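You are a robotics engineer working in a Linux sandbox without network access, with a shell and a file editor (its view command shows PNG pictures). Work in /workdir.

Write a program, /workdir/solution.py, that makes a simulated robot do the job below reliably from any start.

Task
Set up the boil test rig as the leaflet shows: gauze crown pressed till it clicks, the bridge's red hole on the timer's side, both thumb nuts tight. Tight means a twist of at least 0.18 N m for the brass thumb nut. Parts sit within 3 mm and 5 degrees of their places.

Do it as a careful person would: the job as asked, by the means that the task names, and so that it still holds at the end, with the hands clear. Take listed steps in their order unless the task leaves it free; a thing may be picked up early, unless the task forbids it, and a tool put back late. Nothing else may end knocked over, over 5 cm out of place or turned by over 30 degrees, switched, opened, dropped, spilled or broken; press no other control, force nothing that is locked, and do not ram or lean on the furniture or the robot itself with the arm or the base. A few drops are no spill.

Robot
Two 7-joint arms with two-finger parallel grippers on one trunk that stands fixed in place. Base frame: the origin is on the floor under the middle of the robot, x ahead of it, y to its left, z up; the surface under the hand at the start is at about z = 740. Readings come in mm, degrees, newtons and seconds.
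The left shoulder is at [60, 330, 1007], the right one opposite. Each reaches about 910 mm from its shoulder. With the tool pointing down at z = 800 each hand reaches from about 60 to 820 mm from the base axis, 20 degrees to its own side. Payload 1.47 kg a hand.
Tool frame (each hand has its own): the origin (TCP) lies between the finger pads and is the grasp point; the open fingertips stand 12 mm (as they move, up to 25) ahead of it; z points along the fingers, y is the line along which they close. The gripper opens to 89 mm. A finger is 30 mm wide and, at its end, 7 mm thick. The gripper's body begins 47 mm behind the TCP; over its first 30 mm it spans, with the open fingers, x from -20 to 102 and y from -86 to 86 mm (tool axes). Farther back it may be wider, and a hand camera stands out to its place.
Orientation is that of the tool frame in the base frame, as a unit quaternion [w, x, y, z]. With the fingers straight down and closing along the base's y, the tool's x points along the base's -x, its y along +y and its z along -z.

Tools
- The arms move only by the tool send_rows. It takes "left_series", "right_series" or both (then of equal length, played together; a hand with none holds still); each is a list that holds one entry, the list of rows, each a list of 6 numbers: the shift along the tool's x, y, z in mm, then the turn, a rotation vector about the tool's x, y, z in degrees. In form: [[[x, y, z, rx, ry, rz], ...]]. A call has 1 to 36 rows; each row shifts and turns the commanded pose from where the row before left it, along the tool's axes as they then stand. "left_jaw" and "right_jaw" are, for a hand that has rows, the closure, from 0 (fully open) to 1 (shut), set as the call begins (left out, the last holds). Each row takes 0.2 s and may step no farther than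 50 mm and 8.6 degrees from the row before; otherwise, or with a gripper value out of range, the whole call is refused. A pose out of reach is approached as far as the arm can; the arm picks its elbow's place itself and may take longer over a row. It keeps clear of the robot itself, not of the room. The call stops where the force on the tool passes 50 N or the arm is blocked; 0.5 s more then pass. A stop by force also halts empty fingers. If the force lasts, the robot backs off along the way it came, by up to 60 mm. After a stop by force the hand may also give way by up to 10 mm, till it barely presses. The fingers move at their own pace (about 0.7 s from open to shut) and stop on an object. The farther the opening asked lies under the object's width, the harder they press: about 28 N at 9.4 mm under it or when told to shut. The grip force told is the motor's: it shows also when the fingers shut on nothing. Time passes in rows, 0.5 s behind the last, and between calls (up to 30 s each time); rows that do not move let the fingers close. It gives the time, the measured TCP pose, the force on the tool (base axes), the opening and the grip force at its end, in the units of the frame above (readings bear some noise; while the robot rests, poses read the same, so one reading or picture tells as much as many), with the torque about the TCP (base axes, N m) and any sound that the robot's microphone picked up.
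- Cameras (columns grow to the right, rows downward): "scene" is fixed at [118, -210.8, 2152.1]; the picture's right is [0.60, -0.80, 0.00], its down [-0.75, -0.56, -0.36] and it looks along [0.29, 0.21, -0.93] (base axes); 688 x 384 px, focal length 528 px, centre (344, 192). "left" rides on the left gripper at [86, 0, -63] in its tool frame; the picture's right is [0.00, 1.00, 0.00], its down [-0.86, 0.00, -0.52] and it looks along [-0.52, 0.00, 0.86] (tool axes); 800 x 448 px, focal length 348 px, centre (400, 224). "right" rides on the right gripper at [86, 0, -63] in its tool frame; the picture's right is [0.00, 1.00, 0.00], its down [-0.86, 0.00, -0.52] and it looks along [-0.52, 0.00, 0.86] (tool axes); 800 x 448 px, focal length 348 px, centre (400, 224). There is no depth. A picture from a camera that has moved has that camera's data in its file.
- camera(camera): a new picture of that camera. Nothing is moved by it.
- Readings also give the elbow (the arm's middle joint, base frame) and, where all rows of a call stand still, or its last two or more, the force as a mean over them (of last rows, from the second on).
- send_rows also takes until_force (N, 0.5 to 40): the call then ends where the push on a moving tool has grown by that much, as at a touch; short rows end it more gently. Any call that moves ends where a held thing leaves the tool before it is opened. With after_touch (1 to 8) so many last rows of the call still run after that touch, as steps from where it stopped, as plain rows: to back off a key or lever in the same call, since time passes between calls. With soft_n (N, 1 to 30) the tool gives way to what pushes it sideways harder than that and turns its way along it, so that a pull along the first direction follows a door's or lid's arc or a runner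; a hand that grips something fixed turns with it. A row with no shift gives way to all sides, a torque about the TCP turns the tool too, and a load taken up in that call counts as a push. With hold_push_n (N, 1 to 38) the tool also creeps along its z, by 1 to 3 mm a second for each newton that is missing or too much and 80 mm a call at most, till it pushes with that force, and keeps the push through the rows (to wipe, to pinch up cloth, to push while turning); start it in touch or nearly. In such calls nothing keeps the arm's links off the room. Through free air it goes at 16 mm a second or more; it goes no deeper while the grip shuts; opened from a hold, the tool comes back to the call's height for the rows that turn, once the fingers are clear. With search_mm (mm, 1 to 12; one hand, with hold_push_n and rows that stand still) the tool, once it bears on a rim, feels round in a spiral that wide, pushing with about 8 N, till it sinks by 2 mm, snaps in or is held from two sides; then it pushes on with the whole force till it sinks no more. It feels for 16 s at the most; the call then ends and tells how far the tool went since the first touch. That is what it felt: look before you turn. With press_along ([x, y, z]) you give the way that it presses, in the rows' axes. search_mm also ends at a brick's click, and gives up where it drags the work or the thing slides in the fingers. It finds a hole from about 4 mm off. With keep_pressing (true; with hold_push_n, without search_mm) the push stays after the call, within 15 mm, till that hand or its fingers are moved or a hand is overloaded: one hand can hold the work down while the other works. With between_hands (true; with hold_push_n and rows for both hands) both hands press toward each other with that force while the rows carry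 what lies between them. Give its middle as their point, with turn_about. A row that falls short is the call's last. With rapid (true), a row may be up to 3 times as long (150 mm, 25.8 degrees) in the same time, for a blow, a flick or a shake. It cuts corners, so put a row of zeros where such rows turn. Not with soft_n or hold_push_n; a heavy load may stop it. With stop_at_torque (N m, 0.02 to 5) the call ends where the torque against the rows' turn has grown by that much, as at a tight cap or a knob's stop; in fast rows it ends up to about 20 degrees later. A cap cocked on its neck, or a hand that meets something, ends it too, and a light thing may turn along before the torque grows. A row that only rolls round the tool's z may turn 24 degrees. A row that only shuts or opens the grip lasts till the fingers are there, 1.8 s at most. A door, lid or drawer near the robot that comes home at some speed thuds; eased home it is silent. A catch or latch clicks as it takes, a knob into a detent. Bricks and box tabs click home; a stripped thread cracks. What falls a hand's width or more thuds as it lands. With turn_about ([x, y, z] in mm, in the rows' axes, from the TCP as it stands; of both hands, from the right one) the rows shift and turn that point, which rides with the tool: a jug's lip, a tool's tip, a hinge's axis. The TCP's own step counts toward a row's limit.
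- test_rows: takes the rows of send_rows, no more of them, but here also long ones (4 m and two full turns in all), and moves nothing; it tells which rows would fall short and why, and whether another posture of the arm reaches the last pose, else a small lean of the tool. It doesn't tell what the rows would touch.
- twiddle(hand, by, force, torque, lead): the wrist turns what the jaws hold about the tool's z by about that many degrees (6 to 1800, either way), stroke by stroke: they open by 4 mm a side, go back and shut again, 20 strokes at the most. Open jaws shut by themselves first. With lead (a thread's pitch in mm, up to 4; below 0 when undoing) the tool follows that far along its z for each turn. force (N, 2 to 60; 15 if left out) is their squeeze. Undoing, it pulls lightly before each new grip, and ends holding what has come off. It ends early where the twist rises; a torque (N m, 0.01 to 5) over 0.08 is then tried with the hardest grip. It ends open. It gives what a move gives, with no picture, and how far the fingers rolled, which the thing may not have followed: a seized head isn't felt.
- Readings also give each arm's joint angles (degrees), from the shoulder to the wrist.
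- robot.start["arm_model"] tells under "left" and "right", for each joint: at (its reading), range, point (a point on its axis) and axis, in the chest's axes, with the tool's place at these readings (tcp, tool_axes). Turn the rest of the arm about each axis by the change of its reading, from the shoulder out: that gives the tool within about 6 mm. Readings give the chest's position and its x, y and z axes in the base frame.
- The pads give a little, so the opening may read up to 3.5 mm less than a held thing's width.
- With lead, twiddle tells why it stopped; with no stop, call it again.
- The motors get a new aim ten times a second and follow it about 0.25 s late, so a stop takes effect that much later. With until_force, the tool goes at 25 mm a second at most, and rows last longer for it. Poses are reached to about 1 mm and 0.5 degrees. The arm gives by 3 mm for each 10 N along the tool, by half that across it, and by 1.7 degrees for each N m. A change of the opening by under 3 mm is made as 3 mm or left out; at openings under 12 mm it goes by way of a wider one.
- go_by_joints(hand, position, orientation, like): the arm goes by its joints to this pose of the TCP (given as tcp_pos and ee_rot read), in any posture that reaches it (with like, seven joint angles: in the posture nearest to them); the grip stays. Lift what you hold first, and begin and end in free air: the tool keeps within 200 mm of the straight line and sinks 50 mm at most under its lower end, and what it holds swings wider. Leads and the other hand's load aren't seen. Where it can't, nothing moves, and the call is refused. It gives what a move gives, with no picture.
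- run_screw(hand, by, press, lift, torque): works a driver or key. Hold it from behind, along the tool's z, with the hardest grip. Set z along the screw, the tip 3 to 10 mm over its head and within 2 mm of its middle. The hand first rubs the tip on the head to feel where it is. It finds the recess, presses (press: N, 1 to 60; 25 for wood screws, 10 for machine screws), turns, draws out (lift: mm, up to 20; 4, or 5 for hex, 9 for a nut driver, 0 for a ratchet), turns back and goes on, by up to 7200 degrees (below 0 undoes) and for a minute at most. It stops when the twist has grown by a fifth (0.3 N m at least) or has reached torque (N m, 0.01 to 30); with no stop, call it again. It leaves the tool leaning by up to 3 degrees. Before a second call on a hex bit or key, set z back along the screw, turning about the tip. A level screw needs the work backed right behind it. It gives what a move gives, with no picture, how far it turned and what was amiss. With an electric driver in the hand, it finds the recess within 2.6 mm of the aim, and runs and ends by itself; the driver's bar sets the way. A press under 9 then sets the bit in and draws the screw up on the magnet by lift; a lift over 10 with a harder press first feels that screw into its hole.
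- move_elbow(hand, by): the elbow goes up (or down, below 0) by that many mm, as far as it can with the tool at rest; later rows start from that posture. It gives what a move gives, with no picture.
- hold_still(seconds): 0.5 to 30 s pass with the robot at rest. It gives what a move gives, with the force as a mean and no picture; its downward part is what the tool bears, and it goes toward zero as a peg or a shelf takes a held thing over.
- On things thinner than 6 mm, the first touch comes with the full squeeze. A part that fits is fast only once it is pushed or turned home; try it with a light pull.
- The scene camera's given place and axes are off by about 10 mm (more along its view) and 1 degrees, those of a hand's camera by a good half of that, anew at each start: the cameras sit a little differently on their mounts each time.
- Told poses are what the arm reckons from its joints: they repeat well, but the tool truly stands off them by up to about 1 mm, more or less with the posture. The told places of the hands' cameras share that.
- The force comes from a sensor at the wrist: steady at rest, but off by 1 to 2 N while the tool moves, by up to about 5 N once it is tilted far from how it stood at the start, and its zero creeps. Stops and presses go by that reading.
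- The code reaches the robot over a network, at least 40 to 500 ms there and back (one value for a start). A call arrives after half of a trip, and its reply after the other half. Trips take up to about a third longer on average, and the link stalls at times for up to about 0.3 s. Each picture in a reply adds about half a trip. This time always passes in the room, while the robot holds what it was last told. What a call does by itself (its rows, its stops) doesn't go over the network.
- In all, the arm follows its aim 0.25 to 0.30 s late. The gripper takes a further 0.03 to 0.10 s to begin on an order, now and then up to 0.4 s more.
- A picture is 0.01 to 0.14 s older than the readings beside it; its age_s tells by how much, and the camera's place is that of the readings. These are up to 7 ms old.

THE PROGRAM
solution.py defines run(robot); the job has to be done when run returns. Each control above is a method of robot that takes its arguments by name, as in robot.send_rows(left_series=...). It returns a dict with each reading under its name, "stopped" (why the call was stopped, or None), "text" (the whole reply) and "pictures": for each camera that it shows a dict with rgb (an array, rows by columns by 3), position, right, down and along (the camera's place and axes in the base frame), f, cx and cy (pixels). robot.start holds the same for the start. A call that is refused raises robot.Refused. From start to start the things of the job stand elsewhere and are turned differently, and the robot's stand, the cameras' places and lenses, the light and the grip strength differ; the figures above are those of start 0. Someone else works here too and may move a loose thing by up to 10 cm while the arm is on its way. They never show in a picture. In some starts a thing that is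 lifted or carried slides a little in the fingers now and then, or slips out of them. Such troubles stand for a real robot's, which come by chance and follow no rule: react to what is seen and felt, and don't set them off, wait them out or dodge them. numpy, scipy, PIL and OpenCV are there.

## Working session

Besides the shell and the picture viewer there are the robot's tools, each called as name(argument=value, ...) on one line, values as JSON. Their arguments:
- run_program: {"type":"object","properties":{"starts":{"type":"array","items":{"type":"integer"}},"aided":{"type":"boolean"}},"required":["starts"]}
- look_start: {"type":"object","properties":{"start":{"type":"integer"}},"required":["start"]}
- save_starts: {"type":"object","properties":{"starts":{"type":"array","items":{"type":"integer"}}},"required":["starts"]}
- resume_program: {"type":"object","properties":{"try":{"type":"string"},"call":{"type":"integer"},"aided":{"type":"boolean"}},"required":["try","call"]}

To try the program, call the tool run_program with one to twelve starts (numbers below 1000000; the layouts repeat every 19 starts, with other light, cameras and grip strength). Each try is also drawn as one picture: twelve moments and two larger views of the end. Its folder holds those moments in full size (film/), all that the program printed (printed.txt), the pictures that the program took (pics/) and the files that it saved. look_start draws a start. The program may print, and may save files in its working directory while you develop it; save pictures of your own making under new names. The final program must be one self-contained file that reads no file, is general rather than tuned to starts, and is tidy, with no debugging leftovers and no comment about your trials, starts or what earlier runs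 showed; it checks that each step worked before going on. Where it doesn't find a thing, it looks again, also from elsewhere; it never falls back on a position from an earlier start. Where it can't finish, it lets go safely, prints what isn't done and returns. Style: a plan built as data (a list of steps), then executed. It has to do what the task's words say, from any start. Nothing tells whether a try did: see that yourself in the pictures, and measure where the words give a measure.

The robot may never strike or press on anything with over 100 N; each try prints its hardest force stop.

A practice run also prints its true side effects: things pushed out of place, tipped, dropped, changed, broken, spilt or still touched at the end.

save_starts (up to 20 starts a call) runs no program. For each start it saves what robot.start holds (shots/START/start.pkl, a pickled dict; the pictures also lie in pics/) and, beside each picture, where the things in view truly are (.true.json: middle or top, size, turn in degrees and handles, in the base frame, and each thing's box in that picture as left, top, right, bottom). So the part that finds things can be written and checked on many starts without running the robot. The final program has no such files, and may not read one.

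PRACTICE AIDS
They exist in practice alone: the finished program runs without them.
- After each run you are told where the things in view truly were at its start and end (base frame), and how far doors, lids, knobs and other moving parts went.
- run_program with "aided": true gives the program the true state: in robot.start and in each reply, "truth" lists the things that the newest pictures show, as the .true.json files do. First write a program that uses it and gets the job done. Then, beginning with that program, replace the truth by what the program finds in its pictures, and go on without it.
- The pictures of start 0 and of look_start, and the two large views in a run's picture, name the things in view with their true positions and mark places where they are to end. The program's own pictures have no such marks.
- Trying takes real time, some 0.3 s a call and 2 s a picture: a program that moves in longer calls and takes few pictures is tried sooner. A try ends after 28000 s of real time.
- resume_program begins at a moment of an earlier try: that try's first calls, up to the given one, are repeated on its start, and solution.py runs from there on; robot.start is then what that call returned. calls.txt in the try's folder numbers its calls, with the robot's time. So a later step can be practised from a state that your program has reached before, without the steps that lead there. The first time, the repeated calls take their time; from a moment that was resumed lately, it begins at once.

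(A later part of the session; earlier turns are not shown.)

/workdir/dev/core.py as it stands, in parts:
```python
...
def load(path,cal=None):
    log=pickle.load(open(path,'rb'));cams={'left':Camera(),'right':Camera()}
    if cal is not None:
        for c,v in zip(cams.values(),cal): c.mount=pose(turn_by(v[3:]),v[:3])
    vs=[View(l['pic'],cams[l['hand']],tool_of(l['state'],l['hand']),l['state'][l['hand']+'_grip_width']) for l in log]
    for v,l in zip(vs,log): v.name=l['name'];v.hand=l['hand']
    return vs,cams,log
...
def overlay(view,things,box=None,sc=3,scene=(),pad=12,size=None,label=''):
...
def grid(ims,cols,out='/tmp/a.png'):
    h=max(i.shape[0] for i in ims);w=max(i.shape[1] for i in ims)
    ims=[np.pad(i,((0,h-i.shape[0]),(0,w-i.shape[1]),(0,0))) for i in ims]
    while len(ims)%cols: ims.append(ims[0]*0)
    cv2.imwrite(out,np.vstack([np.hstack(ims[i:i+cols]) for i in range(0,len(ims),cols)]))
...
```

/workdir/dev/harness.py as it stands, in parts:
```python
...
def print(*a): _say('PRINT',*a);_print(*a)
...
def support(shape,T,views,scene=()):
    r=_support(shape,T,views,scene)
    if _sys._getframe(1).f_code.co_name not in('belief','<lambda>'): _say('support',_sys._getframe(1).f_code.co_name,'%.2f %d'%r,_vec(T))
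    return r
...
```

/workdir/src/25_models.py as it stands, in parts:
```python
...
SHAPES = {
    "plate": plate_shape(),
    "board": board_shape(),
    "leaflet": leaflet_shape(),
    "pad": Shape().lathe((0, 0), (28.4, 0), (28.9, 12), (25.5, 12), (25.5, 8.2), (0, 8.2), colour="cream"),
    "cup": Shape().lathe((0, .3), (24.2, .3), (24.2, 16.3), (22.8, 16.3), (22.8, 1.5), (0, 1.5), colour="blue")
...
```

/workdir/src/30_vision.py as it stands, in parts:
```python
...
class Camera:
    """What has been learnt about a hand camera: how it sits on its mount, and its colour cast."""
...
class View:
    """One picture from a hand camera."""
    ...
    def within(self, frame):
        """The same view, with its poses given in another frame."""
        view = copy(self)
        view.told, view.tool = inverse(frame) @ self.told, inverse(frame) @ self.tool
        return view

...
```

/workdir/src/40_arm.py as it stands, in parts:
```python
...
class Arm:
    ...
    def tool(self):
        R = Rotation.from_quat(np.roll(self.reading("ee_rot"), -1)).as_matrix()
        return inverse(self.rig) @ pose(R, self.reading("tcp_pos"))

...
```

```bash
cd /workdir && cat runs/011_start7/log.txt | grep -v "CHECKP\|support take\|> put\|> examine" | sed 's/  */ /g' | cut -c1-330
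```

```text
 112 > do 'wick in the cu' [0s/124s]
 118 support best 0.64 357 [-123.85 371.96 -10.09 -0.12 0.24 10.08]
 118 support best 0.63 358 [-123.93 372.05 -10.06 0.24 0.61 6.97]
 118 < examine -> 0.56 <wick [-123.8 372.1 -0.6] t0>
 118 > take Move(left wick c1.9 w43 p4 lean4/4) [251s/139s]
 121 . l until_force=6 p [-122. 371.4 29.1] F [-0.1, 0.1, 0.2] w 56.0 0.2
 122 . l left_jaw=0.58 p [-122.1 371.4 29.2] F [0.0, 0.2, 1.0] w 38.8 1.3
 124 support inspect 0.23 76 [ 1.36 0.4 39.17 172.72 -46.28 -6.36]
 126 support inspect 0.27 77 [ 1.64 0.4 39.19 172.58 -46.24 -6.8 ]
 126 < seat_of 'wick in the cu' View left -> [-0.73 0.41 9.5 0. 0. 0. ] 
 128 . l until_force=3 p [-0.1 -0.4 50. ] F [-0.2, -0.2, 0.7] w 38.0 0.9 stopped in row 8 TOUCH
 129 . l left_jaw=0.42 p [-0.1 -0.4 49.9] F [-0.3, -0.2, 0.4] w 52.0 0.0
 134 support check 0.53 191 [ -0.87 1.01 10.02 -0.72 0.19 -45.26]
 134 < check left <wick [-0.8 1.1 20.2] t0> 'wick in the cu' -> (1.43 0.72 (0.53 191)) 
 134 > do 'gauze crown cl' [282s/167s]
 140 support best 0.52 551 [-56.66 177.85 -9.71 -0.01 -0.51 -1.53]
 140 support best 0.54 552 [-56.72 178.05 -9.94 0.02 0.02 -2.03]
 140 < examine -> 0.50 <crown [-56.8 178. 2.2] t0>
 140 > take Move(left crown c1.3 w53 p0 lean0/0) [293s/179s]
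 143 . l until_force=6 p [-56.1 177.2 17.3] F [-0.3, -0.1, 0.4] w 66.0 0.2
 144 . l left_jaw=0.52 p [-56.3 177.3 16.9] F [-0.2, 0.0, 0.6] w 52.8 25.7
 146 support inspect 0.51 175 [ -0.54 0.55 27.2 165.99 68.76 1.32]
 148 support inspect 0.56 175 [ -0.2 0.58 27.39 166.26 68.87 0.98]
 148 < seat_of 'gauze crown cl' View left -> [-0.48 0.7 19.5 0. 0. 0. ] 
 150 . l until_force=3 p [-0.8 1.4 48. ] F [-0.1, 0.1, 1.4] w 52.8 25.4 stopped in row 7 TOUCH
 151 . l hold_push_n=25 p [ 2.1 -0.6 39.7] F [-5.3, 3.3, 24.0] w 52.4 24.2 heard: snap
 152 . l left_jaw=0.31 p [ 2. -0.3 40.1] F [-0.1, -0.1, 0.3] w 61.6 0.1
 157 support check 0.23 241 [ 2.31 -2. 12.6 -1.03 -1.78 -44.91]
 157 < check left <crown [ 2.4 -1.3 24.4] t1> 'gauze crown cl' -> (7.54 2.01 (0.23 241)) 
 157 > do 'mesh stand rou' [324s/209s]
 163 support best 0.43 1476 [-84.54 300.01 -8.79 -0.73 0.03 1.77]
 163 support best 0.42 1476 [-84.54 300.01 -8.79 -0.73 0.06 6.77]
 163 support best 0.42 1476 [-84.54 300.01 -8.79 -0.72 0.1 11.77]
 163 support best 0.42 1476 [-84.54 300.01 -8.79 -0.72 0.13 16.77]
 163 support best 0.42 1476 [-84.54 300.01 -8.79 -0.71 0.16 21.77]
 163 support best 0.42 1476 [-84.54 300.01 -8.79 -0.71 0.19 26.77]
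 163 support best 0.42 1476 [-84.54 300.01 -8.79 -0.7 0.22 31.77]
 163 support best 0.42 1476 [-84.54 300.01 -8.79 -0.7 0.25 36.77]
 163 support best 0.42 1476 [-84.54 300.01 -8.79 -0.69 0.29 41.77]
 163 support best 0.41 1476 [-84.54 300.01 -8.79 -0.68 0.32 46.77]
 163 support best 0.41 1476 [-84.54 300.01 -8.79 -0.67 0.35 51.77]
 163 support best 0.41 1476 [-84.54 300.01 -8.79 -0.66 0.38 56.77]
 163 support best 0.41 1476 [-84.54 300.01 -8.79 -0.64 0.41 61.77]
 163 support best 0.41 1476 [-84.54 300.01 -8.79 -0.63 0.44 66.77]
 163 support best 0.41 1476 [-84.54 300.01 -8.79 -0.62 0.47 71.77]
 163 support best 0.41 1476 [-84.54 300.01 -8.79 -0.6 0.51 76.77]
 163 support best 0.41 1476 [-84.54 300.01 -8.79 -0.58 0.54 81.77]
 163 support best 0.41 1476 [-84.54 300.01 -8.79 -0.57 0.57 86.77]
 163 support best 0.41 1476 [-84.54 300.01 -8.79 -0.55 0.6 91.77]
 163 support best 0.41 1476 [-84.54 300.01 -8.79 -0.53 0.63 96.77]
 163 support best 0.41 1476 [-84.54 300.01 -8.79 -0.51 0.66 101.77]
 163 support best 0.41 1476 [-84.54 300.01 -8.79 -0.48 0.69 106.77]
 163 support best 0.41 1476 [-84.54 300.01 -8.79 -0.46 0.72 111.77]
 163 support best 0.41 1476 [-84.54 300.01 -8.79 -0.43 0.75 116.77]
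 163 support best 0.41 1476 [-84.54 300.01 -8.79 -0.41 0.79 121.77]
 163 support best 0.41 1476 [-84.54 300.01 -8.79 -0.38 0.82 126.77]
 163 support best 0.41 1476 [-84.54 300.01 -8.79 -0.35 0.85 131.77]
 163 support best 0.42 1476 [-84.54 300.01 -8.79 -0.32 0.88 136.77]
 163 support best 0.41 1476 [-84.54 300.01 -8.79 -0.29 0.91 141.77]
 163 support best 0.41 1476 [-84.54 300.01 -8.79 -0.25 0.94 146.77]
 163 support best 0.42 1476 [-84.54 300.01 -8.79 -0.21 0.97 151.77]
 163 support best 0.42 1476 [-84.54 300.01 -8.79 -0.18 1. 156.77]
 163 support best 0.42 1476 [-84.54 300.01 -8.79 -0.13 1.03 161.77]
 163 support best 0.42 1476 [-84.54 300.01 -8.79 -0.09 1.06 166.77]
 163 support best 0.42 1476 [-84.54 300.01 -8.79 -0.05 1.09 171.77]
 163 support best 0.41 1476 [-84.54 300.01 -8.79 0. 1.12 176.77]
 163 support best 0.50 1476 [-84.61 300.15 54.01 149.9 99.47 0.4 ]
 163 support best 0.50 1476 [-84.61 300.15 54.01 154.11 92.84 0.41]
 163 support best 0.50 1476 [-84.61 300.15 54.01 158.02 86.04 0.42]
 163 support best 0.50 1476 [-84.61 300.15 54.01 161.64 79.07 0.42]
 163 support best 0.50 1476 [-84.61 300.15 54.01 164.94 71.95 0.42]
 163 support best 0.50 1476 [-84.61 300.15 54.01 167.93 64.69 0.43]
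 163 support best 0.50 1476 [-84.61 300.15 54.01 170.61 57.31 0.43]
 163 support best 0.50 1476 [-84.61 300.15 54.01 172.96 49.81 0.43]
 163 support best 0.49 1476 [-84.61 300.15 54.01 174.98 42.22 0.43]
 163 support best 0.49 1476 [ -84.61 300.15 54.01 -176.64 -34.55 -0.43]
 163 support best 0.49 1476 [ -84.61 300.15 54.01 -177.97 -26.81 -0.43]
 163 support best 0.49 1476 [ -84.61 300.15 54.01 -178.96 -19.02 -0.43]
 163 support best 0.49 1476 [ -84.61 300.15 54.01 -179.6 -11.2 -0.42]
 163 support best 0.50 1476 [ -84.61 300.15 54.01 -179.91 -3.35 -0.42]
 163 support best 0.50 1476 [ -84.61 300.15 54.01 -179.87 4.5 -0.42]
 163 support best 0.50 1476 [ -84.61 300.15 54.01 -179.49 12.34 -0.41]
 163 support best 0.50 1476 [ -84.61 300.15 54.01 -178.77 20.16 -0.41]
 163 support best 0.50 1476 [ -84.61 300.15 54.01 -177.71 27.93 -0.4 ]
 163 support best 0.50 1476 [ -84.61 300.15 54.01 -176.31 35.66 -0.39]
 163 support best 0.50 1476 [ -84.61 300.15 54.01 -174.58 43.31 -0.38]
 163 support best 0.50 1476 [ -84.61 300.15 54.01 -172.52 50.88 -0.37]
 163 support best 0.50 1476 [ -84.61 300.15 54.01 -170.12 58.36 -0.36]
 163 support best 0.50 1476 [ -84.61 300.15 54.01 -167.41 65.72 -0.35]
 163 support best 0.50 1476 [ -84.61 300.15 54.01 -164.37 72.95 -0.34]
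 163 support best 0.50 1476 [ -84.61 300.15 54.01 -161.02 80.05 -0.33]
 163 support best 0.50 1476 [ -84.61 300.15 54.01 -157.37 86.99 -0.32]
 163 support best 0.50 1476 [ -84.61 300.15 54.01 -153.42 93.77 -0.31]
 163 support best 0.50 1476 [ -84.61 300.15 54.01 -149.18 100.37 -0.29]
 163 support best 0.49 1476 [ -84.61 300.15 54.01 -144.65 106.77 -0.28]
 163 support best 0.49 1476 [ -84.61 300.15 54.01 -139.85 112.98 -0.26]
 163 support best 0.49 1476 [ -84.61 300.15 54.01 -134.78 118.97 -0.25]
 163 support best 0.50 1476 [ -84.61 300.15 54.01 -129.46 124.73 -0.23]
 163 support best 0.50 1476 [ -84.61 300.15 54.01 -123.89 130.25 -0.22]
 163 support best 0.50 1476 [ -84.61 300.15 54.01 -118.09 135.53 -0.2 ]
 163 support best 0.49 1476 [ -84.61 300.15 54.01 -112.06 140.54 -0.18]
 163 support best 0.50 1476 [ -84.61 300.15 54.01 -105.82 145.29 -0.17]
 163 < examine -> 0.38 <stand [-84.4 300.3 24.8] t1>
 163 > take Move(left stand c0.7 w73 p-4 lean3/4) [336s/222s]
 166 . l until_force=6 p [-84.3 300. 43.3] F [0.1, 0.7, -0.3] w 85.6 0.0
 167 . l left_jaw=0.29 p [-84.3 300.2 43.4] F [-0.1, 0.2, 0.3] w 73.2 26.1
 169 support inspect 0.62 472 [ -3.49 0.09 53.16 107.92 141.28 3.44]
 171 support inspect 0.54 472 [ -3.21 -0.33 52.96 107.57 141.13 3.63]
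 171 < seat_of 'mesh stand rou' View left -> [-0.16 -0.21 0. 0. 0. 0. ] 
 173 . l until_force=3 p [ 0.3 -0.5 53. ] F [-0.7, 0.5, 2.9] w 73.2 26.6
 174 . l left_jaw=0.08 p [-0.1 -0.1 50.7] F [-0.5, 0.3, 0.4] w 82.0 0.0
 179 support check 0.47 935 [ 0.46 -0.56 0.24 0.01 0.16 179.2 ]
 179 < check left <stand [ 0.3 -0.5 33.7] t0> 'mesh stand rou' -> (0.76 0.11 (0.47 935)) 
 179 > do 'pot on the sta' [371s/248s]
 186 support best 0.61 933 [-206.06 -179.96 -9.83 0.26 0.05 135.37]
 186 support best 0.61 930 [-206.06 -179.96 -9.83 0.27 0.04 141.37]
 186 support best 0.61 924 [-206.06 -179.96 -9.83 0.28 0.02 147.37]
 186 support best 0.62 916 [-206.06 -179.96 -9.83 0.29 0.01 153.37]
 186 support best 0.62 916 [-206.06 -179.96 -9.83 0.3 -0.01 159.37]
 186 support best 0.62 917 [-206.06 -179.96 -9.83 0.3 -0.02 165.37]
 186 support best 0.62 919 [-206.06 -179.96 -9.83 0.31 -0.04 171.37]
 186 support best 0.62 925 [-206.06 -179.96 -9.83 0.32 -0.06 177.37]
 186 support best 0.61 928 [-206.06 -179.96 -9.83 -0.32 0.07 -176.63]
 186 support best 0.61 930 [-206.06 -179.96 -9.83 -0.3 0.09 -170.63]
 186 support best 0.61 930 [-206.06 -179.96 -9.83 -0.29 0.1 -164.63]
 186 support best 0.61 927 [-206.06 -179.96 -9.83 -0.27 0.11 -158.63]
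 186 support best 0.62 924 [-206.06 -179.96 -9.83 -0.26 0.12 -152.63]
 186 support best 0.62 917 [-206.06 -179.96 -9.83 -0.25 0.13 -146.63]
 186 support best 0.62 917 [-206.06 -179.96 -9.83 -0.23 0.14 -140.63]
 186 support best 0.62 916 [-206.06 -179.96 -9.83 -0.22 0.15 -134.63]
 186 support best 0.62 916 [-206.06 -179.96 -9.83 -0.21 0.16 -128.63]
 186 support best 0.62 917 [-206.06 -179.96 -9.83 -0.2 0.17 -122.63]
 186 support best 0.62 917 [-206.06 -179.96 -9.83 -0.18 0.17 -116.63]
 186 support best 0.62 916 [-206.06 -179.96 -9.83 -0.17 0.18 -110.63]
 186 support best 0.61 925 [-206.06 -179.96 -9.83 -0.16 0.18 -104.63]
 186 support best 0.61 931 [-206.06 -179.96 -9.83 -0.15 0.19 -98.63]
 186 support best 0.61 934 [-206.06 -179.96 -9.83 -0.13 0.19 -92.63]
 186 support best 0.61 936 [-206.06 -179.96 -9.83 -0.12 0.2 -86.63]
 186 support best 0.61 938 [-206.06 -179.96 -9.83 -0.11 0.2 -80.63]
 186 support best 0.61 940 [-206.06 -179.96 -9.83 -0.1 0.2 -74.63]
 186 support best 0.61 941 [-206.06 -179.96 -9.83 -0.09 0.21 -68.63]
 186 support best 0.61 940 [-206.06 -179.96 -9.83 -0.07 0.21 -62.63]
 186 support best 0.60 940 [-206.06 -179.96 -9.83 -0.06 0.21 -56.63]
 186 support best 0.61 941 [-206.06 -179.96 -9.83 -0.05 0.21 -50.63]
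 186 support best 0.60 950 [-206.06 -179.96 -9.83 -0.04 0.21 -44.63]
 186 support best 0.60 953 [-206.06 -179.96 -9.83 -0.03 0.21 -38.63]
 186 support best 0.60 957 [-206.06 -179.96 -9.83 -0.02 0.21 -32.63]
 186 support best 0.60 961 [-206.06 -179.96 -9.83 -0.01 0.21 -26.63]
 186 support best 0.59 963 [-206.06 -179.96 -9.83 0. 0.21 -20.63]
 186 support best 0.60 963 [-206.06 -179.96 -9.83 0.02 0.21 -14.63]
 186 support best 0.60 964 [-206.06 -179.96 -9.83 0.03 0.21 -8.63]
 186 support best 0.60 965 [-206.06 -179.96 -9.83 0.04 0.21 -2.63]
 186 support best 0.60 965 [-206.06 -179.96 -9.83 0.05 0.2 3.37]
 186 support best 0.61 964 [-206.06 -179.96 -9.83 0.06 0.2 9.37]
 186 support best 0.60 964 [-206.06 -179.96 -9.83 0.07 0.2 15.37]
 186 support best 0.60 965 [-206.06 -179.96 -9.83 0.08 0.2 21.37]
 186 support best 0.59 965 [-206.06 -179.96 -9.83 0.09 0.19 27.37]
 186 support best 0.59 964 [-206.06 -179.96 -9.83 0.1 0.19 33.37]
 186 support best 0.59 962 [-206.06 -179.96 -9.83 0.11 0.18 39.37]
 186 support best 0.59 961 [-206.06 -179.96 -9.83 0.12 0.18 45.37]
 186 support best 0.60 959 [-206.06 -179.96 -9.83 0.13 0.17 51.37]
 186 support best 0.60 955 [-206.06 -179.96 -9.83 0.14 0.17 57.37]
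 186 support best 0.60 950 [-206.06 -179.96 -9.83 0.15 0.16 63.37]
 186 support best 0.61 944 [-206.06 -179.96 -9.83 0.16 0.15 69.37]
 186 support best 0.61 941 [-206.06 -179.96 -9.83 0.17 0.15 75.37]
 186 support best 0.61 940 [-206.06 -179.96 -9.83 0.18 0.14 81.37]
 186 support best 0.61 940 [-206.06 -179.96 -9.83 0.19 0.13 87.37]
 186 support best 0.60 941 [-206.06 -179.96 -9.83 0.2 0.12 93.37]
 186 support best 0.60 941 [-206.06 -179.96 -9.83 0.21 0.12 99.37]
 186 support best 0.60 940 [-206.06 -179.96 -9.83 0.22 0.11 105.37]
 186 support best 0.60 940 [-206.06 -179.96 -9.83 0.23 0.1 111.37]
 186 support best 0.61 939 [-206.06 -179.96 -9.83 0.24 0.09 117.37]
 186 support best 0.61 939 [-206.06 -179.96 -9.83 0.25 0.07 123.37]
 186 support best 0.61 935 [-206.06 -179.96 -9.83 0.25 0.06 129.37]
 186 support best 0.58 931 [-206. -180.3 -9.93 -0.26 -0.08 -96.49]
 186 support best 0.59 936 [-206. -180.3 -9.93 -0.26 -0.07 -90.49]
 186 support best 0.59 936 [-206. -180.3 -9.93 -0.26 -0.05 -84.49]
 186 support best 0.58 939 [-206. -180.3 -9.93 -0.25 -0.04 -78.49]
 186 support best 0.58 940 [-206. -180.3 -9.93 -0.25 -0.02 -72.49]
 186 support best 0.58 941 [-206. -180.3 -9.93 -0.25 -0.01 -66.49]
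 186 support best 0.58 939 [-206. -180.3 -9.93 -0.25 0. -60.49]
 186 support best 0.58 941 [-206. -180.3 -9.93 -0.25 0.02 -54.49]
 186 support best 0.58 940 [-206. -180.3 -9.93 -0.24 0.03 -48.49]
 186 support best 0.57 952 [-206. -180.3 -9.93 -0.24 0.04 -42.49]
 186 support best 0.57 954 [-206. -180.3 -9.93 -0.24 0.05 -36.49]
 186 support best 0.57 959 [-206. -180.3 -9.93 -0.23 0.06 -30.49]
 186 support best 0.57 960 [-206. -180.3 -9.93 -0.23 0.08 -24.49]
 186 support best 0.57 963 [-206. -180.3 -9.93 -0.22 0.09 -18.49]
 186 support best 0.57 963 [-206. -180.3 -9.93 -0.22 0.1 -12.49]
 186 support best 0.57 965 [-206. -180.3 -9.93 -0.21 0.11 -6.49]
 186 support best 0.58 964 [-206. -180.3 -9.93 -0.2 0.12 -0.49]
 186 support best 0.57 965 [-206. -180.3 -9.93 -0.2 0.13 5.51]
 186 support best 0.58 963 [-206. -180.3 -9.93 -0.19 0.14 11.51]
 186 support best 0.58 965 [-206. -180.3 -9.93 -0.18 0.15 17.51]
 186 support best 0.57 964 [-206. -180.3 -9.93 -0.18 0.16 23.51]
 186 support best 0.57 965 [-206. -180.3 -9.93 -0.17 0.17 29.51]
 186 support best 0.57 961 [-206. -180.3 -9.93 -0.16 0.18 35.51]
 186 support best 0.57 963 [-206. -180.3 -9.93 -0.15 0.19 41.51]
 186 support best 0.57 960 [-206. -180.3 -9.93 -0.14 0.2 47.51]
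 186 support best 0.57 958 [-206. -180.3 -9.93 -0.13 0.21 53.51]
 186 support best 0.57 952 [-206. -180.3 -9.93 -0.12 0.22 59.51]
 186 support best 0.57 950 [-206. -180.3 -9.93 -0.11 0.23 65.51]
 186 support best 0.58 941 [-206. -180.3 -9.93 -0.1 0.23 71.51]
 186 support best 0.58 941 [-206. -180.3 -9.93 -0.09 0.24 77.51]
 186 support best 0.58 939 [-206. -180.3 -9.93 -0.08 0.25 83.51]
 186 support best 0.58 941 [-206. -180.3 -9.93 -0.07 0.26 89.51]
 186 support best 0.58 940 [-206. -180.3 -9.93 -0.05 0.26 95.51]
 186 support best 0.58 941 [-206. -180.3 -9.93 -0.04 0.27 101.51]
 186 support best 0.58 939 [-206. -180.3 -9.93 -0.03 0.28 107.51]
 186 support best 0.58 941 [-206. -180.3 -9.93 -0.01 0.28 113.51]
 186 support best 0.59 938 [-206. -180.3 -9.93 0. 0.29 119.51]
 186 support best 0.58 938 [-206. -180.3 -9.93 0.02 0.29 125.51]
 186 support best 0.59 933 [-206. -180.3 -9.93 0.03 0.3 131.51]
 186 support best 0.59 932 [-206. -180.3 -9.93 0.05 0.3 137.51]
 186 support best 0.59 927 [-206. -180.3 -9.93 0.07 0.31 143.51]
 186 support best 0.59 917 [-206. -180.3 -9.93 0.09 0.31 149.51]
 186 support best 0.60 915 [-206. -180.3 -9.93 0.11 0.31 155.51]
 186 support best 0.59 917 [-206. -180.3 -9.93 0.13 0.32 161.51]
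 186 support best 0.59 916 [-206. -180.3 -9.93 0.15 0.32 167.51]
 186 support best 0.59 920 [-206. -180.3 -9.93 0.17 0.32 173.51]
 186 support best 0.59 925 [-206. -180.3 -9.93 0.19 0.32 179.51]
 186 support best 0.59 929 [-206. -180.3 -9.93 -0.2 -0.3 -174.49]
< truncated lines 223-272 >
....06 0.06 0. 0. 0. 0. ] 
 243 . l until_force=3 p [21.3 55.7 97.7] F [-0.4, -0.1, 0.5] w 3.6 25.8 stopped in row 5 TOUCH
 244 . l left_jaw=0.87 p [21.3 55.7 97.7] F [-0.6, 0.0, -0.2] w 12.0 0.0
 249 support check 0.51 474 [-0.12 0.66 -0.33 0.44 -0.16 -0.18]
 249 < check left <screen [38.7 0.1 44.1] t0> 'far windscreen' -> (0.75 0.47 (0.51 474)) 
 249 > do 'near windscree' [520s/367s]
 256 support best 0.61 850 [ -1.97 -245.85 -10.42 0.28 0.01 34.43]
 256 support best 0.33 872 [ -1.84 -246.24 73.58 -171.67 -53.19 0.01]
 256 support best 0.61 852 [ -2.03 -245.73 -10.56 0.31 0.12 34.11]
 256 support best 0.35 873 [ -1.74 -246.11 73.44 -171.79 -52.7 0.18]
 256 < examine -> 0.51 <screen [ 29.9 -224.4 33.3] t0>
 256 > take Move(right screen c1.7 w3 p0 lean0/0) [543s/384s]
 259 . r until_force=6 p [ 56.8 -242. 86.7] F [0.6, -0.3, 0.0] w 16.0 0.1
 260 . r right_jaw=1.0 p [ 56.8 -241.8 86.8] F [0.4, -0.3, 0.1] w 3.6 25.4
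 262 support inspect 0.60 204 [ 1.44 56.95 96.89 88.75 -156.49 -1.11]
 264 support inspect 0.33 213 [ 2.75 57.04 96.73 88.87 -155.51 -1.91]
 264 < seat_of 'near windscree' View right -> [ 0.13 0.05 0. 0. 0. 180. ] 
 266 . r until_force=3 p [-50. 28.3 105. ] F [-0.1, -0.3, 0.5] w 3.6 25.4 stopped in row 3 TOUCH
 267 . r hold_push_n=10 search_mm=4 p [-50.3 29.7 97.9] F [1.4, -1.1, 0.8] w 4.0 25.4 the right tool went since the first touch: [-1.0, 1.3, -6.9] stopped in row 3 (right hand): it sank and bears again, or is held from two sides; the commanded pose is now the measured one
 268 . r right_jaw=0.87 p [-50.9 30.2 97.1] F [0.6, -0.2, -0.2] w 12.0 0.1
 273 support check 0.36 421 [ 6.79 -3.02 5.34 5.49 -3.41 -178.64]
 273 < check right <screen [-34.7 -1.6 47.4] t5> 'near windscree' -> (9.15 4.14 (0.36 421)) 
 273 > do 'left post in i' [584s/429s]
 279 support best 0.73 667 [ -85.14 -325.28 -9.84 0.04 0.01 90.59]
 279 support best 0.43 735 [ -85.14 -325.28 -9.84 0.04 0.01 96.59]
 279 support best 0.23 734 [ -85.14 -325.28 -9.84 0.04 0.01 102.59]
 279 support best 0.15 722 [ -85.14 -325.28 -9.84 0.04 0.01 108.59]
 279 support best 0.13 709 [ -85.14 -325.28 -9.84 0.04 0. 114.59]
 279 support best 0.13 644 [ -85.14 -325.28 -9.84 0.04 0. 120.59]
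 279 support best 0.12 708 [ -85.14 -325.28 -9.84 0.04 0. 126.59]
 279 support best 0.16 708 [ -85.14 -325.28 -9.84 0.05 -0. 132.59]
 279 support best 0.17 706 [ -85.14 -325.28 -9.84 0.05 -0. 138.59]
 279 support best 0.16 706 [ -85.14 -325.28 -9.84 0.05 -0.01 144.59]
 279 support best 0.20 705 [ -85.14 -325.28 -9.84 0.05 -0.01 150.59]
 279 support best 0.28 713 [ -85.14 -325.28 -9.84 0.05 -0.01 156.59]
 279 support best 0.28 730 [ -85.14 -325.28 -9.84 0.05 -0.02 162.59]
 279 support best 0.30 737 [ -85.14 -325.28 -9.84 0.05 -0.02 168.59]
 279 support best 0.41 738 [ -85.14 -325.28 -9.84 0.05 -0.02 174.59]
 279 support best 0.73 667 [ -85.11 -325.34 -9.73 0. 0.03 90.57]
 279 support best 0.43 736 [ -85.11 -325.34 -9.73 0. 0.03 96.57]
 279 support best 0.23 735 [ -85.11 -325.34 -9.73 0. 0.03 102.57]
 279 support best 0.15 722 [ -85.11 -325.34 -9.73 0.01 0.03 108.57]
 279 support best 0.13 709 [ -85.11 -325.34 -9.73 0.01 0.03 114.57]
 279 support best 0.13 644 [ -85.11 -325.34 -9.73 0.01 0.03 120.57]
 279 support best 0.12 708 [ -85.11 -325.34 -9.73 0.01 0.03 126.57]
 279 support best 0.16 707 [ -85.11 -325.34 -9.73 0.01 0.03 132.57]
 279 support best 0.17 706 [ -85.11 -325.34 -9.73 0.01 0.03 138.57]
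 279 support best 0.16 706 [ -85.11 -325.34 -9.73 0.02 0.03 144.57]
 279 support best 0.20 705 [ -85.11 -325.34 -9.73 0.02 0.03 150.57]
 279 support best 0.28 713 [ -85.11 -325.34 -9.73 0.02 0.03 156.57]
 279 support best 0.28 730 [ -85.11 -325.34 -9.73 0.02 0.03 162.57]
 279 support best 0.30 738 [ -85.11 -325.34 -9.73 0.02 0.03 168.57]
 279 support best 0.40 738 [ -85.11 -325.34 -9.73 0.03 0.03 174.57]
 279 < examine -> 0.63 <post [ -85.1 -325.3 69.5] t0>
 279 > take Move(right post c1.3 w14 p-4 lean4/4) [600s/444s]
 282 . r until_force=6 p [ -85.3 -326.8 132.7] F [0.5, -0.2, -0.3] w 26.4 0.1
 283 . r right_jaw=0.96 p [ -85.4 -326.5 132.9] F [0.5, -0.4, -0.1] w 14.0 27.8
 285 support inspect 0.76 172 [ -8.81 0.7 142.56 -179.75 -0.05 -5.83]
 287 support inspect 0.70 170 [ -6.08 0.61 142.68 -179.67 -0.11 -4.51]
 287 < seat_of 'left post in i' View right -> [ 0.22 95.13 0. 0. 0. 0. ] 
 289 . r until_force=3 p [ -0.6 96.4 143.4] F [0.0, -0.3, -1.6] w 14.0 27.7 stopped in row 12 TOUCH
 290 . r right_jaw=0.74 p [ -0.4 96.6 144.6] F [0.5, -0.3, -0.2] w 23.2 0.0
 295 support check 0.79 397 [-1.07 95.55 -0.38 0.17 0.52 -1.68]
 295 < check right <post [ 0.4 95.1 80.1] t0> 'left post in i' -> (1.26 0.55 (0.79 397)) 
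 295 > do 'right post in ' [632s/473s]
 301 support best 0.65 755 [ -85.14 -255.46 -9.59 0.05 0.07 178.59]
 301 support best 0.50 754 [ -85.14 -255.46 -9.59 -0.06 -0.07 -175.41]
 301 support best 0.34 743 [ -85.14 -255.46 -9.59 -0.06 -0.06 -169.41]
 301 support best 0.32 721 [ -85.14 -255.46 -9.59 -0.06 -0.06 -163.41]
 301 support best 0.31 717 [ -85.14 -255.46 -9.59 -0.06 -0.05 -157.41]
 301 support best 0.26 657 [ -85.14 -255.46 -9.59 -0.06 -0.05 -151.41]
 301 support best 0.20 655 [ -85.14 -255.46 -9.59 -0.06 -0.04 -145.41]
 301 support best 0.19 655 [ -85.14 -255.46 -9.59 -0.06 -0.04 -139.41]
 301 support best 0.20 719 [ -85.14 -255.46 -9.59 -0.06 -0.03 -133.41]
 301 support best 0.18 717 [ -85.14 -255.46 -9.59 -0.06 -0.03 -127.41]
 301 support best 0.19 719 [ -85.14 -255.46 -9.59 -0.06 -0.03 -121.41]
 301 support best 0.24 720 [ -85.14 -255.46 -9.59 -0.06 -0.02 -115.41]
 301 support best 0.34 730 [ -85.14 -255.46 -9.59 -0.06 -0.02 -109.41]
 301 support best 0.40 742 [ -85.14 -255.46 -9.59 -0.06 -0.01 -103.41]
 301 support best 0.45 753 [ -85.14 -255.46 -9.59 -0.06 -0.01 -97.41]
 301 support best 0.66 751 [ -84.94 -256.43 -10.53 -0.41 -0.04 0.89]
 301 support best 0.42 740 [ -84.94 -256.43 -10.53 -0.41 -0.02 6.89]
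 301 support best 0.31 733 [ -84.94 -256.43 -10.53 -0.41 0. 12.89]
 301 support best 0.27 721 [ -84.94 -256.43 -10.53 -0.41 0.03 18.89]
 301 support best 0.23 715 [ -84.94 -256.43 -10.53 -0.41 0.05 24.89]
 301 support best 0.22 652 [ -84.94 -256.43 -10.53 -0.41 0.07 30.89]
 301 support best 0.22 650 [ -84.94 -256.43 -10.53 -0.41 0.09 36.89]
 301 support best 0.21 651 [ -84.94 -256.43 -10.53 -0.41 0.11 42.89]
 301 support best 0.22 649 [ -84.94 -256.43 -10.53 -0.4 0.13 48.89]
 301 support best 0.20 712 [ -84.94 -256.43 -10.53 -0.4 0.16 54.89]
 301 support best 0.23 719 [ -84.94 -256.43 -10.53 -0.39 0.18 60.89]
 301 support best 0.29 720 [ -84.94 -256.43 -10.53 -0.39 0.2 66.89]
 301 support best 0.32 740 [ -84.94 -256.43 -10.53 -0.38 0.22 72.89]
 301 support best 0.38 682 [ -84.94 -256.43 -10.53 -0.37 0.25 78.89]
 301 support best 0.49 754 [ -84.94 -256.43 -10.53 -0.36 0.27 84.89]
 301 < examine -> 0.55 <post [ -85.1 -255.6 69.5] t0>
 301 > take Move(right post c1.1 w14 p4 lean4/4) [644s/486s]
 304 . r until_force=6 p [ -84.4 -256.3 132.6] F [0.2, -0.7, 0.0] w 26.8 0.1
 305 . r right_jaw=0.96 p [ -84.4 -256.3 132.8] F [0.2, 0.4, 0.0] w 14.0 26.2
 307 support inspect 0.80 172 [ 9.3 -0.24 142.31 -179.32 0.04 6.23]
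 309 support inspect 0.71 168 [ 8.89 0.23 142.39 -179.3 0.07 5.87]
 309 < seat_of 'right post in ' View right -> [ 0.06 -95.3 0. 0. 0. 0. ] 
 311 . r until_force=3 p [ 0.7 -93.3 142.7] F [0.5, 0.1, 0.1] w 14.0 26.4 stopped in row 12 TOUCH
 312 . r right_jaw=0.74 p [ 0.7 -93.6 142.5] F [0.6, -0.4, -0.2] w 23.2 0.0
 317 support check 0.70 394 [ 0.34 -94.91 -0.45 0.13 0.03 0.62]
 317 < check right <post [ -0.1 -95.1 79.5] t0> 'right post in ' -> (0.57 0.13 (0.70 394)) 
 317 > do 'bridge on the ' [668s/514s]
 323 support best 0.77 1536 [-129.77 0.23 -9.61 0.12 -0.56 0.02]
 323 support best 0.69 1536 [-129.77 0.23 -9.61 0.88 0.18 -179.98]
 323 support best 0.77 1536 [-129.76 0.23 -9.6 0.12 -0.64 0.02]
 323 support best 0.69 1536 [-129.76 0.23 -9.6 1.01 0.19 -179.98]
 323 < examine -> 0.66 <bridge [-129.9 -0.5 -4.9] t0>
 323 > take Move(right bridge c2.7 w30 p0 lean0/0) [679s/527s]
 326 . r until_force=6 p [-130. 40.1 16.9] F [0.7, 0.1, -0.2] w 43.2 0.0
 327 . r right_jaw=0.78 p [-130.3 40. 16.5] F [0.3, -0.1, -0.1] w 30.0 25.6
 329 support inspect 0.63 189 [-40.56 0.98 26.51 126.82 127.21 0.63]
 331 support inspect 0.62 192 [ -40.14 0.77 26.57 -126.95 -127.38 0.21]
 331 < seat_of 'bridge on the ' View right -> [ 0. 0. 140. 0. 0. 0.] 
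 333 . r until_force=3 p [ -0.3 39.8 166.8] F [0.6, -0.4, -1.7] w 30.0 25.9 stopped in row 9 TOUCH
 334 . r right_jaw=0.56 p [ -0.1 39.8 167.1] F [0.5, -0.4, 0.0] w 38.4 0.0
 339 support check 0.77 881 [ 0.44 -0.05 140.34 0.13 -1.02 0.05]
 339 < check right <bridge [ 0.5 -1.1 145.4] t0> 'bridge on the ' -> (0.56 1.03 (0.77 881)) 
 339 > do 'left thumb nut' [703s/556s]
 346 support best 0.48 300 [-167.95 196.37 -9.71 1.17 2.26 4.16]
 346 support best 0.46 302 [-167.7 196.2 -9.59 -0.31 -1.46 -0.98]
 346 < examine -> 0.46 <nut [-168. 196. -1.4] t1>
 346 > take Move(left nut c1.3 w30 p0 lean1/0) [721s/576s]
 349 . l until_force=6 p [-167.5 195.1 20.6] F [-0.4, -0.7, 0.3] w 42.8 0.1
 350 . l left_jaw=0.78 p [-167.5 195.6 20.1] F [-0.6, -0.2, 0.7] w 30.0 26.3
 352 support inspect 0.38 82 [ 1.08 -0.47 30.44 108.57 -141.48 -1.86]
 354 support inspect 0.51 82 [ 0.14 -0.56 30.41 109. -142.04 -1.13]
 354 < seat_of 'left thumb nut' View left -> [ 0. 95. 150. 0. 0. 0.] 
 356 . l until_force=3 p [ -0.2 94.9 187.6] F [-0.6, -0.4, 0.7] w 29.6 25.8 stopped in row 5 TOUCH
 357 . l twiddle hand=left by=1800 torque=0.25 lead=1.25 p [ -0.7 91.9 185. ] F [-0.9, -0.1, 0.7] w 44.8 0.2 fingers rolled: 1000.0 strokes: 7
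 358 . l twiddle hand=left by=1800 torque=0.25 lead=1.25 p [ 1.2 93.6 181.8] F [-0.8, -0.5, 0.6] w 44.8 0.1 fingers rolled: 910.0 strokes: 6
 359 . l left_jaw=0.57 p [ 1.2 93.6 181.9] F [-0.6, -0.8, 0.4] w 38.8 0.1
 366 support check 0.48 195 [ -0.16 94.72 150.87 0.24 2.44 -95.63]
 366 < check left <nut [ 1. 93.4 159.7] t2> 'left thumb nut' -> (0.92 2.18 (0.48 195)) 
 366 > do 'right thumb nu' [888s/782s]
 373 support best 0.52 299 [-219.39 -58.83 -10.11 1. -1.61 -12.31]
 373 support best 0.57 297 [-220.26 -59.3 -10.4 1.29 0.35 -6.27]
 373 < examine -> 0.53 <nut [-220.2 -59.5 -2.1] t1>
 373 > take Move(right nut c1.7 w30 p-0 lean1/0) [904s/797s]
 376 . r until_force=6 p [-220.1 -60.5 19.3] F [0.8, -0.3, 0.3] w 42.0 0.1
 377 . r right_jaw=0.78 p [-219.9 -60.5 19.5] F [0.9, -0.3, 0.6] w 29.2 26.0
 379 support inspect 0.51 79 [ 0.77 0.91 29.67 -127.2 -127.2 0.26]
 381 support inspect 0.54 78 [ 0.33 0.78 29.65 126.41 126.41 1.9 ]
 381 < seat_of 'right thumb nu' View right -> [ 0. -95. 150. 0. 0. 0.] 
 383 . r until_force=3 p [ -0.6 -95.8 186.9] F [0.7, -0.2, 0.4] w 29.2 25.7 stopped in row 4 TOUCH
 384 . r twiddle hand=right by=1800 torque=0.25 lead=1.25 p [ -0.8 -97.8 184.2] F [0.6, -0.5, 0.2] w 44.4 0.0 fingers rolled: 1160.0 strokes: 7
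 385 . r twiddle hand=right by=1800 torque=0.25 lead=1.25 p [ -0.1 -97.8 181.7] F [0.6, -0.3, 0.3] w 44.4 0.0 fingers rolled: 880.0 strokes: 6
 386 . r right_jaw=0.57 p [ -0.1 -97.8 181.7] F [0.5, -0.4, 0.3] w 38.4 0.1
 391 support check 0.61 188 [ -0.32 -95.66 150. -0.88 -1.6 125.09]
 391 < check right <nut [ -1.1 -96.9 160.4] t3> 'right thumb nu' -> (0.74 1.49 (0.61 188)) 
 391 > do 'blue thermomet' [1056s/1003s]
 397 . r right_jaw=0.0 p [ -57. -299.9 202.3] F [0.5, -0.3, 0.3] w 88.8 0.0
 398 support best 0.73 420 [ -10.05 -340.82 -9.93 -0.48 0.54 -1.34]
 398 support best 0.75 420 [ -10.06 -339.12 -9.85 0.61 0.57 -0.08]
 398 < examine -> 0.59 <blue [ -9.2 -340. 75.4] t1>
 398 > take Move(right blue c0.5 w34 p-4 lean4/4) [1073s/1018s]
 400 . r right_jaw=0.48 p [ -7.7 -336.5 138.4] F [0.6, -0.3, 0.3] w 46.0 0.0
 402 . r until_force=6 p [ -8.5 -339.2 97.8] F [0.6, -0.2, 0.3] w 46.0 0.1
 403 . r right_jaw=0.73 p [ -9. -339.2 98.3] F [-1.6, 0.2, 1.4] w 33.2 25.0
 405 support inspect 0.58 146 [ -0.92 0.57 107.85 -109.18 142.27 -2.83]
 407 support inspect 0.30 144 [ 1.04 -0.93 107.89 109.56 -142.76 0.86]
 407 < seat_of 'blue thermomet' View right -> [ 0.65 -0.57 72. 0. 0. 0. ] 
 409 . r until_force=3 p [ 0.1 -2.3 257.9] F [0.6, -0.3, 0.3] w 33.2 25.7 stopped in row 4 TOUCH
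 410 . r hold_push_n=10 search_mm=4 p [ -6.6 -3.2 182.8] F [-0.1, -0.3, 1.1] w 33.2 25.7 the right tool went since the first touch: [-7.4, -1.1, -75.2] stopped in row 3 (right hand): it sank and bears again, or is held from two sides; the commanded pose is now the measured one
 411 . r right_jaw=0.52 p [ -6.6 -3.2 182.8] F [0.3, -0.5, 0.4] w 42.4 0.1
 416 support check 0.37 276 [-11.29 -1.34 75.69 2.87 0.99 134.37]
 416 < check right <blue [ -7.3 -1. 160.2] t3> 'blue thermomet' -> (11.96 2.39 (0.37 276)) 
 416 > do 'red thermomete' [1129s/1101s]
 423 support best 0.57 511 [ 131.94 -347.21 -9. 103.92 32.34 -106.13]
 423 support best 0.55 511 [ 132.5 -348.37 -7.67 104.89 31.23 -105.61]
 423 < examine -> 0.50 <red [ 47.3 -410.8 -5.3] t88>
 423 > take Move(right red c6.0 w34 p32 lean56/32) [1146s/1114s]
 426 . r until_force=6 p [ 33.2 -420.4 11.8] F [1.0, -0.4, 0.1] w 46.4 0.1
 427 . r right_jaw=0.73 p [ 33.2 -420.4 11.9] F [1.1, -0.1, 0.2] w 33.6 25.0
 429 support inspect 0.50 176 [ 49.89 2.38 114.11 0.13 -148.51 0.48]
 431 support inspect 0.40 171 [ 49.99 3.75 113.73 0.27 -148.15 0.96]
 431 < seat_of 'red thermomete' View right -> [ 1.16 -47.7 50. 0. 0. 0. ] 
 433 . r until_force=3 p [ 3.6 -65.3 273.3] F [0.4, -0.6, 0.3] w 33.6 25.6 stopped in row 4 TOUCH
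 434 . r hold_push_n=10 search_mm=4 p [ 4.4 -64.8 271.6] F [0.4, -0.9, 7.4] w 33.2 24.8 the right tool went since the first touch: [-0.1, 0.7, -1.4]
 435 . r right_jaw=0.52 p [ 4.2 -65.1 271.6] F [0.5, -0.5, 0.0] w 42.4 0.1
 436 . r p [ 2.9 -85.3 299. ] F [0.5, -0.5, -0.1] w 42.4 0.1 heard: thud
 441 support check 0.20 361 [ 5.16 -47.22 149.39 -1.72 -1.16 88.97]
 441 < check right <red [ 2.8 -47.2 254.5] t1> 'red thermomete' -> (99.52 1.87 (0.20 361)) 
 441 > do 'timer in its f' [1200s/1202s]
 447 support best 0.68 557 [ -99.28 -215.17 -9.9 0.02 -0.08 -73.48]
 447 support best 0.49 557 [ -99.28 -215.17 -9.9 -0.09 -0.02 106.52]
 447 support best 0.67 557 [ -99.36 -215.2 -9.97 0.01 -0.11 -73.49]
 447 support best 0.49 557 [ -99.36 -215.2 -9.97 -0.12 -0.01 106.51]
 447 < examine -> 0.62 <timer [ -99.4 -215.2 -0.9] t0>
 447 > take Move(left timer c8.2 w44 p22 lean22/22) [1213s/1213s]
 452 . l until_force=6 p [-100.9 -208.4 21.6] F [-0.5, -0.9, 0.1] w 56.8 0.0
 453 . l left_jaw=0.62 p [-100.9 -208.3 21.6] F [-0.5, -0.7, 0.2] w 44.0 25.5
 455 support inspect 0.54 165 [ 4.48 0.29 31.94 0.05 -158.71 0.12]
 458 support inspect 0.36 166 [ 5.04 -0.18 32.05 -0.03 -159.5 0.09]
 458 < seat_of 'timer in its f' View left -> [-53.43 -90.46 0. 0. 0. 0. ] 
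 460 . l until_force=3 p [-59.3 -90.9 34.5] F [-0.5, -0.5, 0.4] w 44.0 24.8 stopped in row 5 TOUCH
 461 . l left_jaw=0.41 p [-59.2 -90.9 34.4] F [-0.2, -0.4, 0.4] w 52.8 0.0
 467 support check 0.50 349 [-53.47 -91.61 1.5 0.17 -1.13 -0.1 ]
 467 < check left <timer [-52.8 -91.1 11.8] t0> 'timer in its f' -> (2.25 1.14 (0.50 349)) 
```

View /workdir/runs/011_start7/film.png

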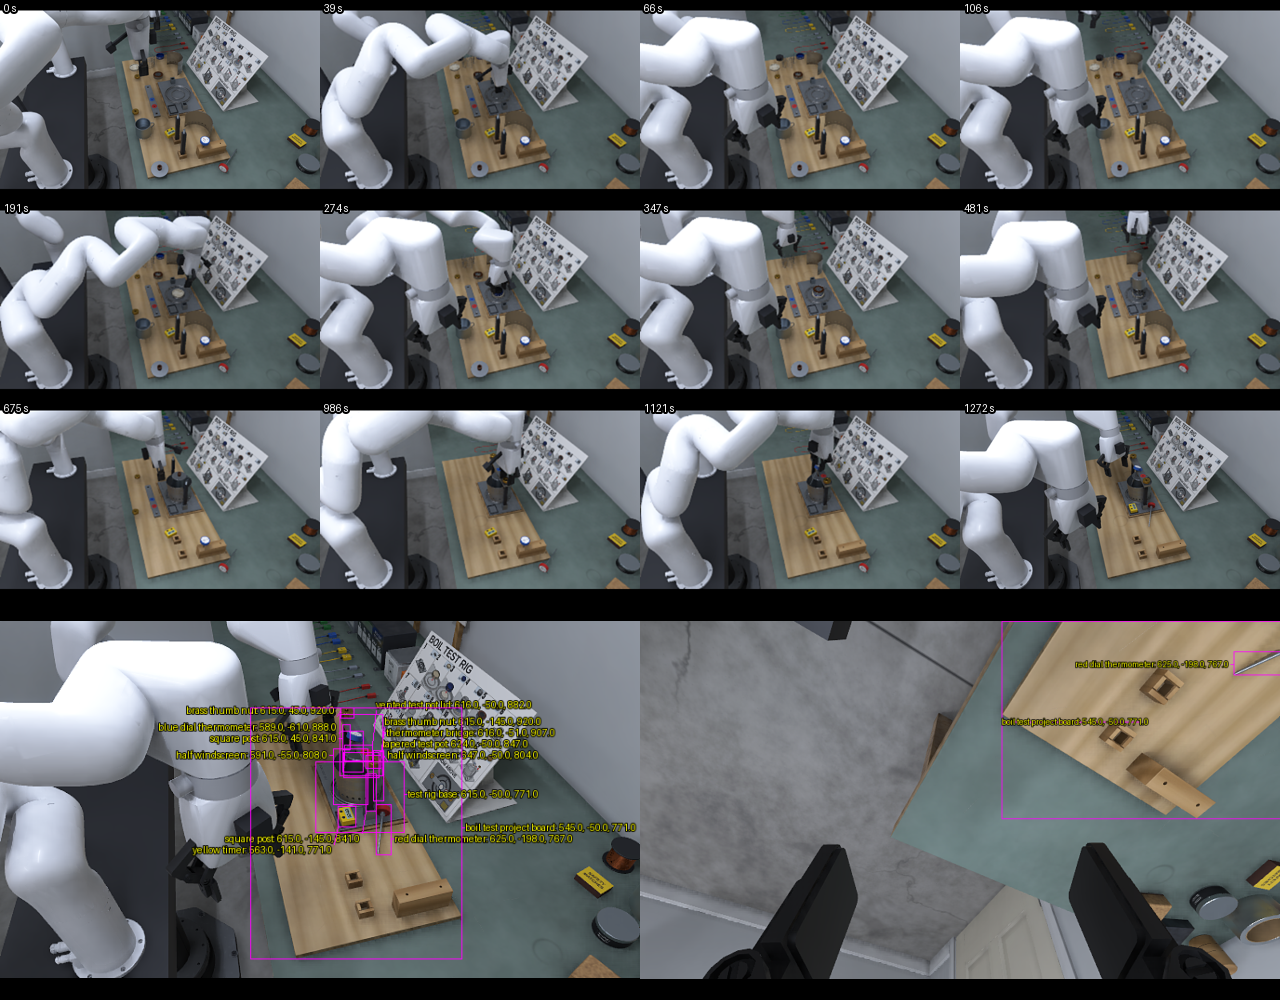

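```bash
cd /workdir && sed -i "s/not in('belief','<lambda>')/not in('belief','<lambda>','best','<listcomp>','<genexpr>')/" dev/harness.py && cat >> dev/core.py <<'E'
def runpics(run):
    """views of a dev run by call number; each has .rec (load, hold, things, truth)"""
    run=glob.glob(f'/workdir/runs/{run}*')[0];recs=pickle.load(open(run+'/pics.pkl','rb'));files=sorted(glob.glob(run+'/pics/*_[lr]*.png'),key=lambda f:int(os.path.basename(f).split('_')[0]))[-len(recs):]
    class D(dict):
        def __missing__(s,n):
            r,f=[(r,f) for r,f in zip(recs,files) if r['n']==n][0];c=Camera();c.mount=r['mount'];c.wood=r['wood']
            v=View(dict(r['pic'],rgb=cv2.imread(f)[:,:,::-1]),c,r['rig']@r['tool'],r['width']).within(r['rig']);v.rec=r;v.file=f;s[n]=v;return v
    d=D();d.recs=recs;return d
def scene_of(v,*but): return [(SHAPES[n],T) for n,T,l in v.rec['things'] if n not in but]
def thing_of(v,name,near=None): return min((T for n,T,l in v.rec['things'] if n==name),key=lambda T:0 if near is None else np.linalg.norm(T[:3,3]-near))
def full(v,things,scene=(),sc=1,label=''): return overlay(v,things,(0,0,800,448),sc,scene,label=label)
E
ls runs/011_start7/pics | head -8; cat > /tmp/t.py <<'E'
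exec(open('dev/core.py').read())
P=runpics('011');ims=[]
for n in (262,264,405,407,429,431):
    v=P[n];print(v.file);ims.append(full(v,[(SHAPES[v.rec['load']],v.tool@v.rec['hold'])],label=str(n)))
grid(ims,2)
E
python3 /tmp/t.py
```

```text
138_left.json
138_left.png
140_left.json
140_left.png
143_left.json
143_left.png
145_left.json
145_left.png
/workdir/runs/011_start7/pics/303_right.png
/workdir/runs/011_start7/pics/305_right.png
/workdir/runs/011_start7/pics/456_right.png
/workdir/runs/011_start7/pics/458_right.png
/workdir/runs/011_start7/pics/481_right.png
/workdir/runs/011_start7/pics/483_right.png
```

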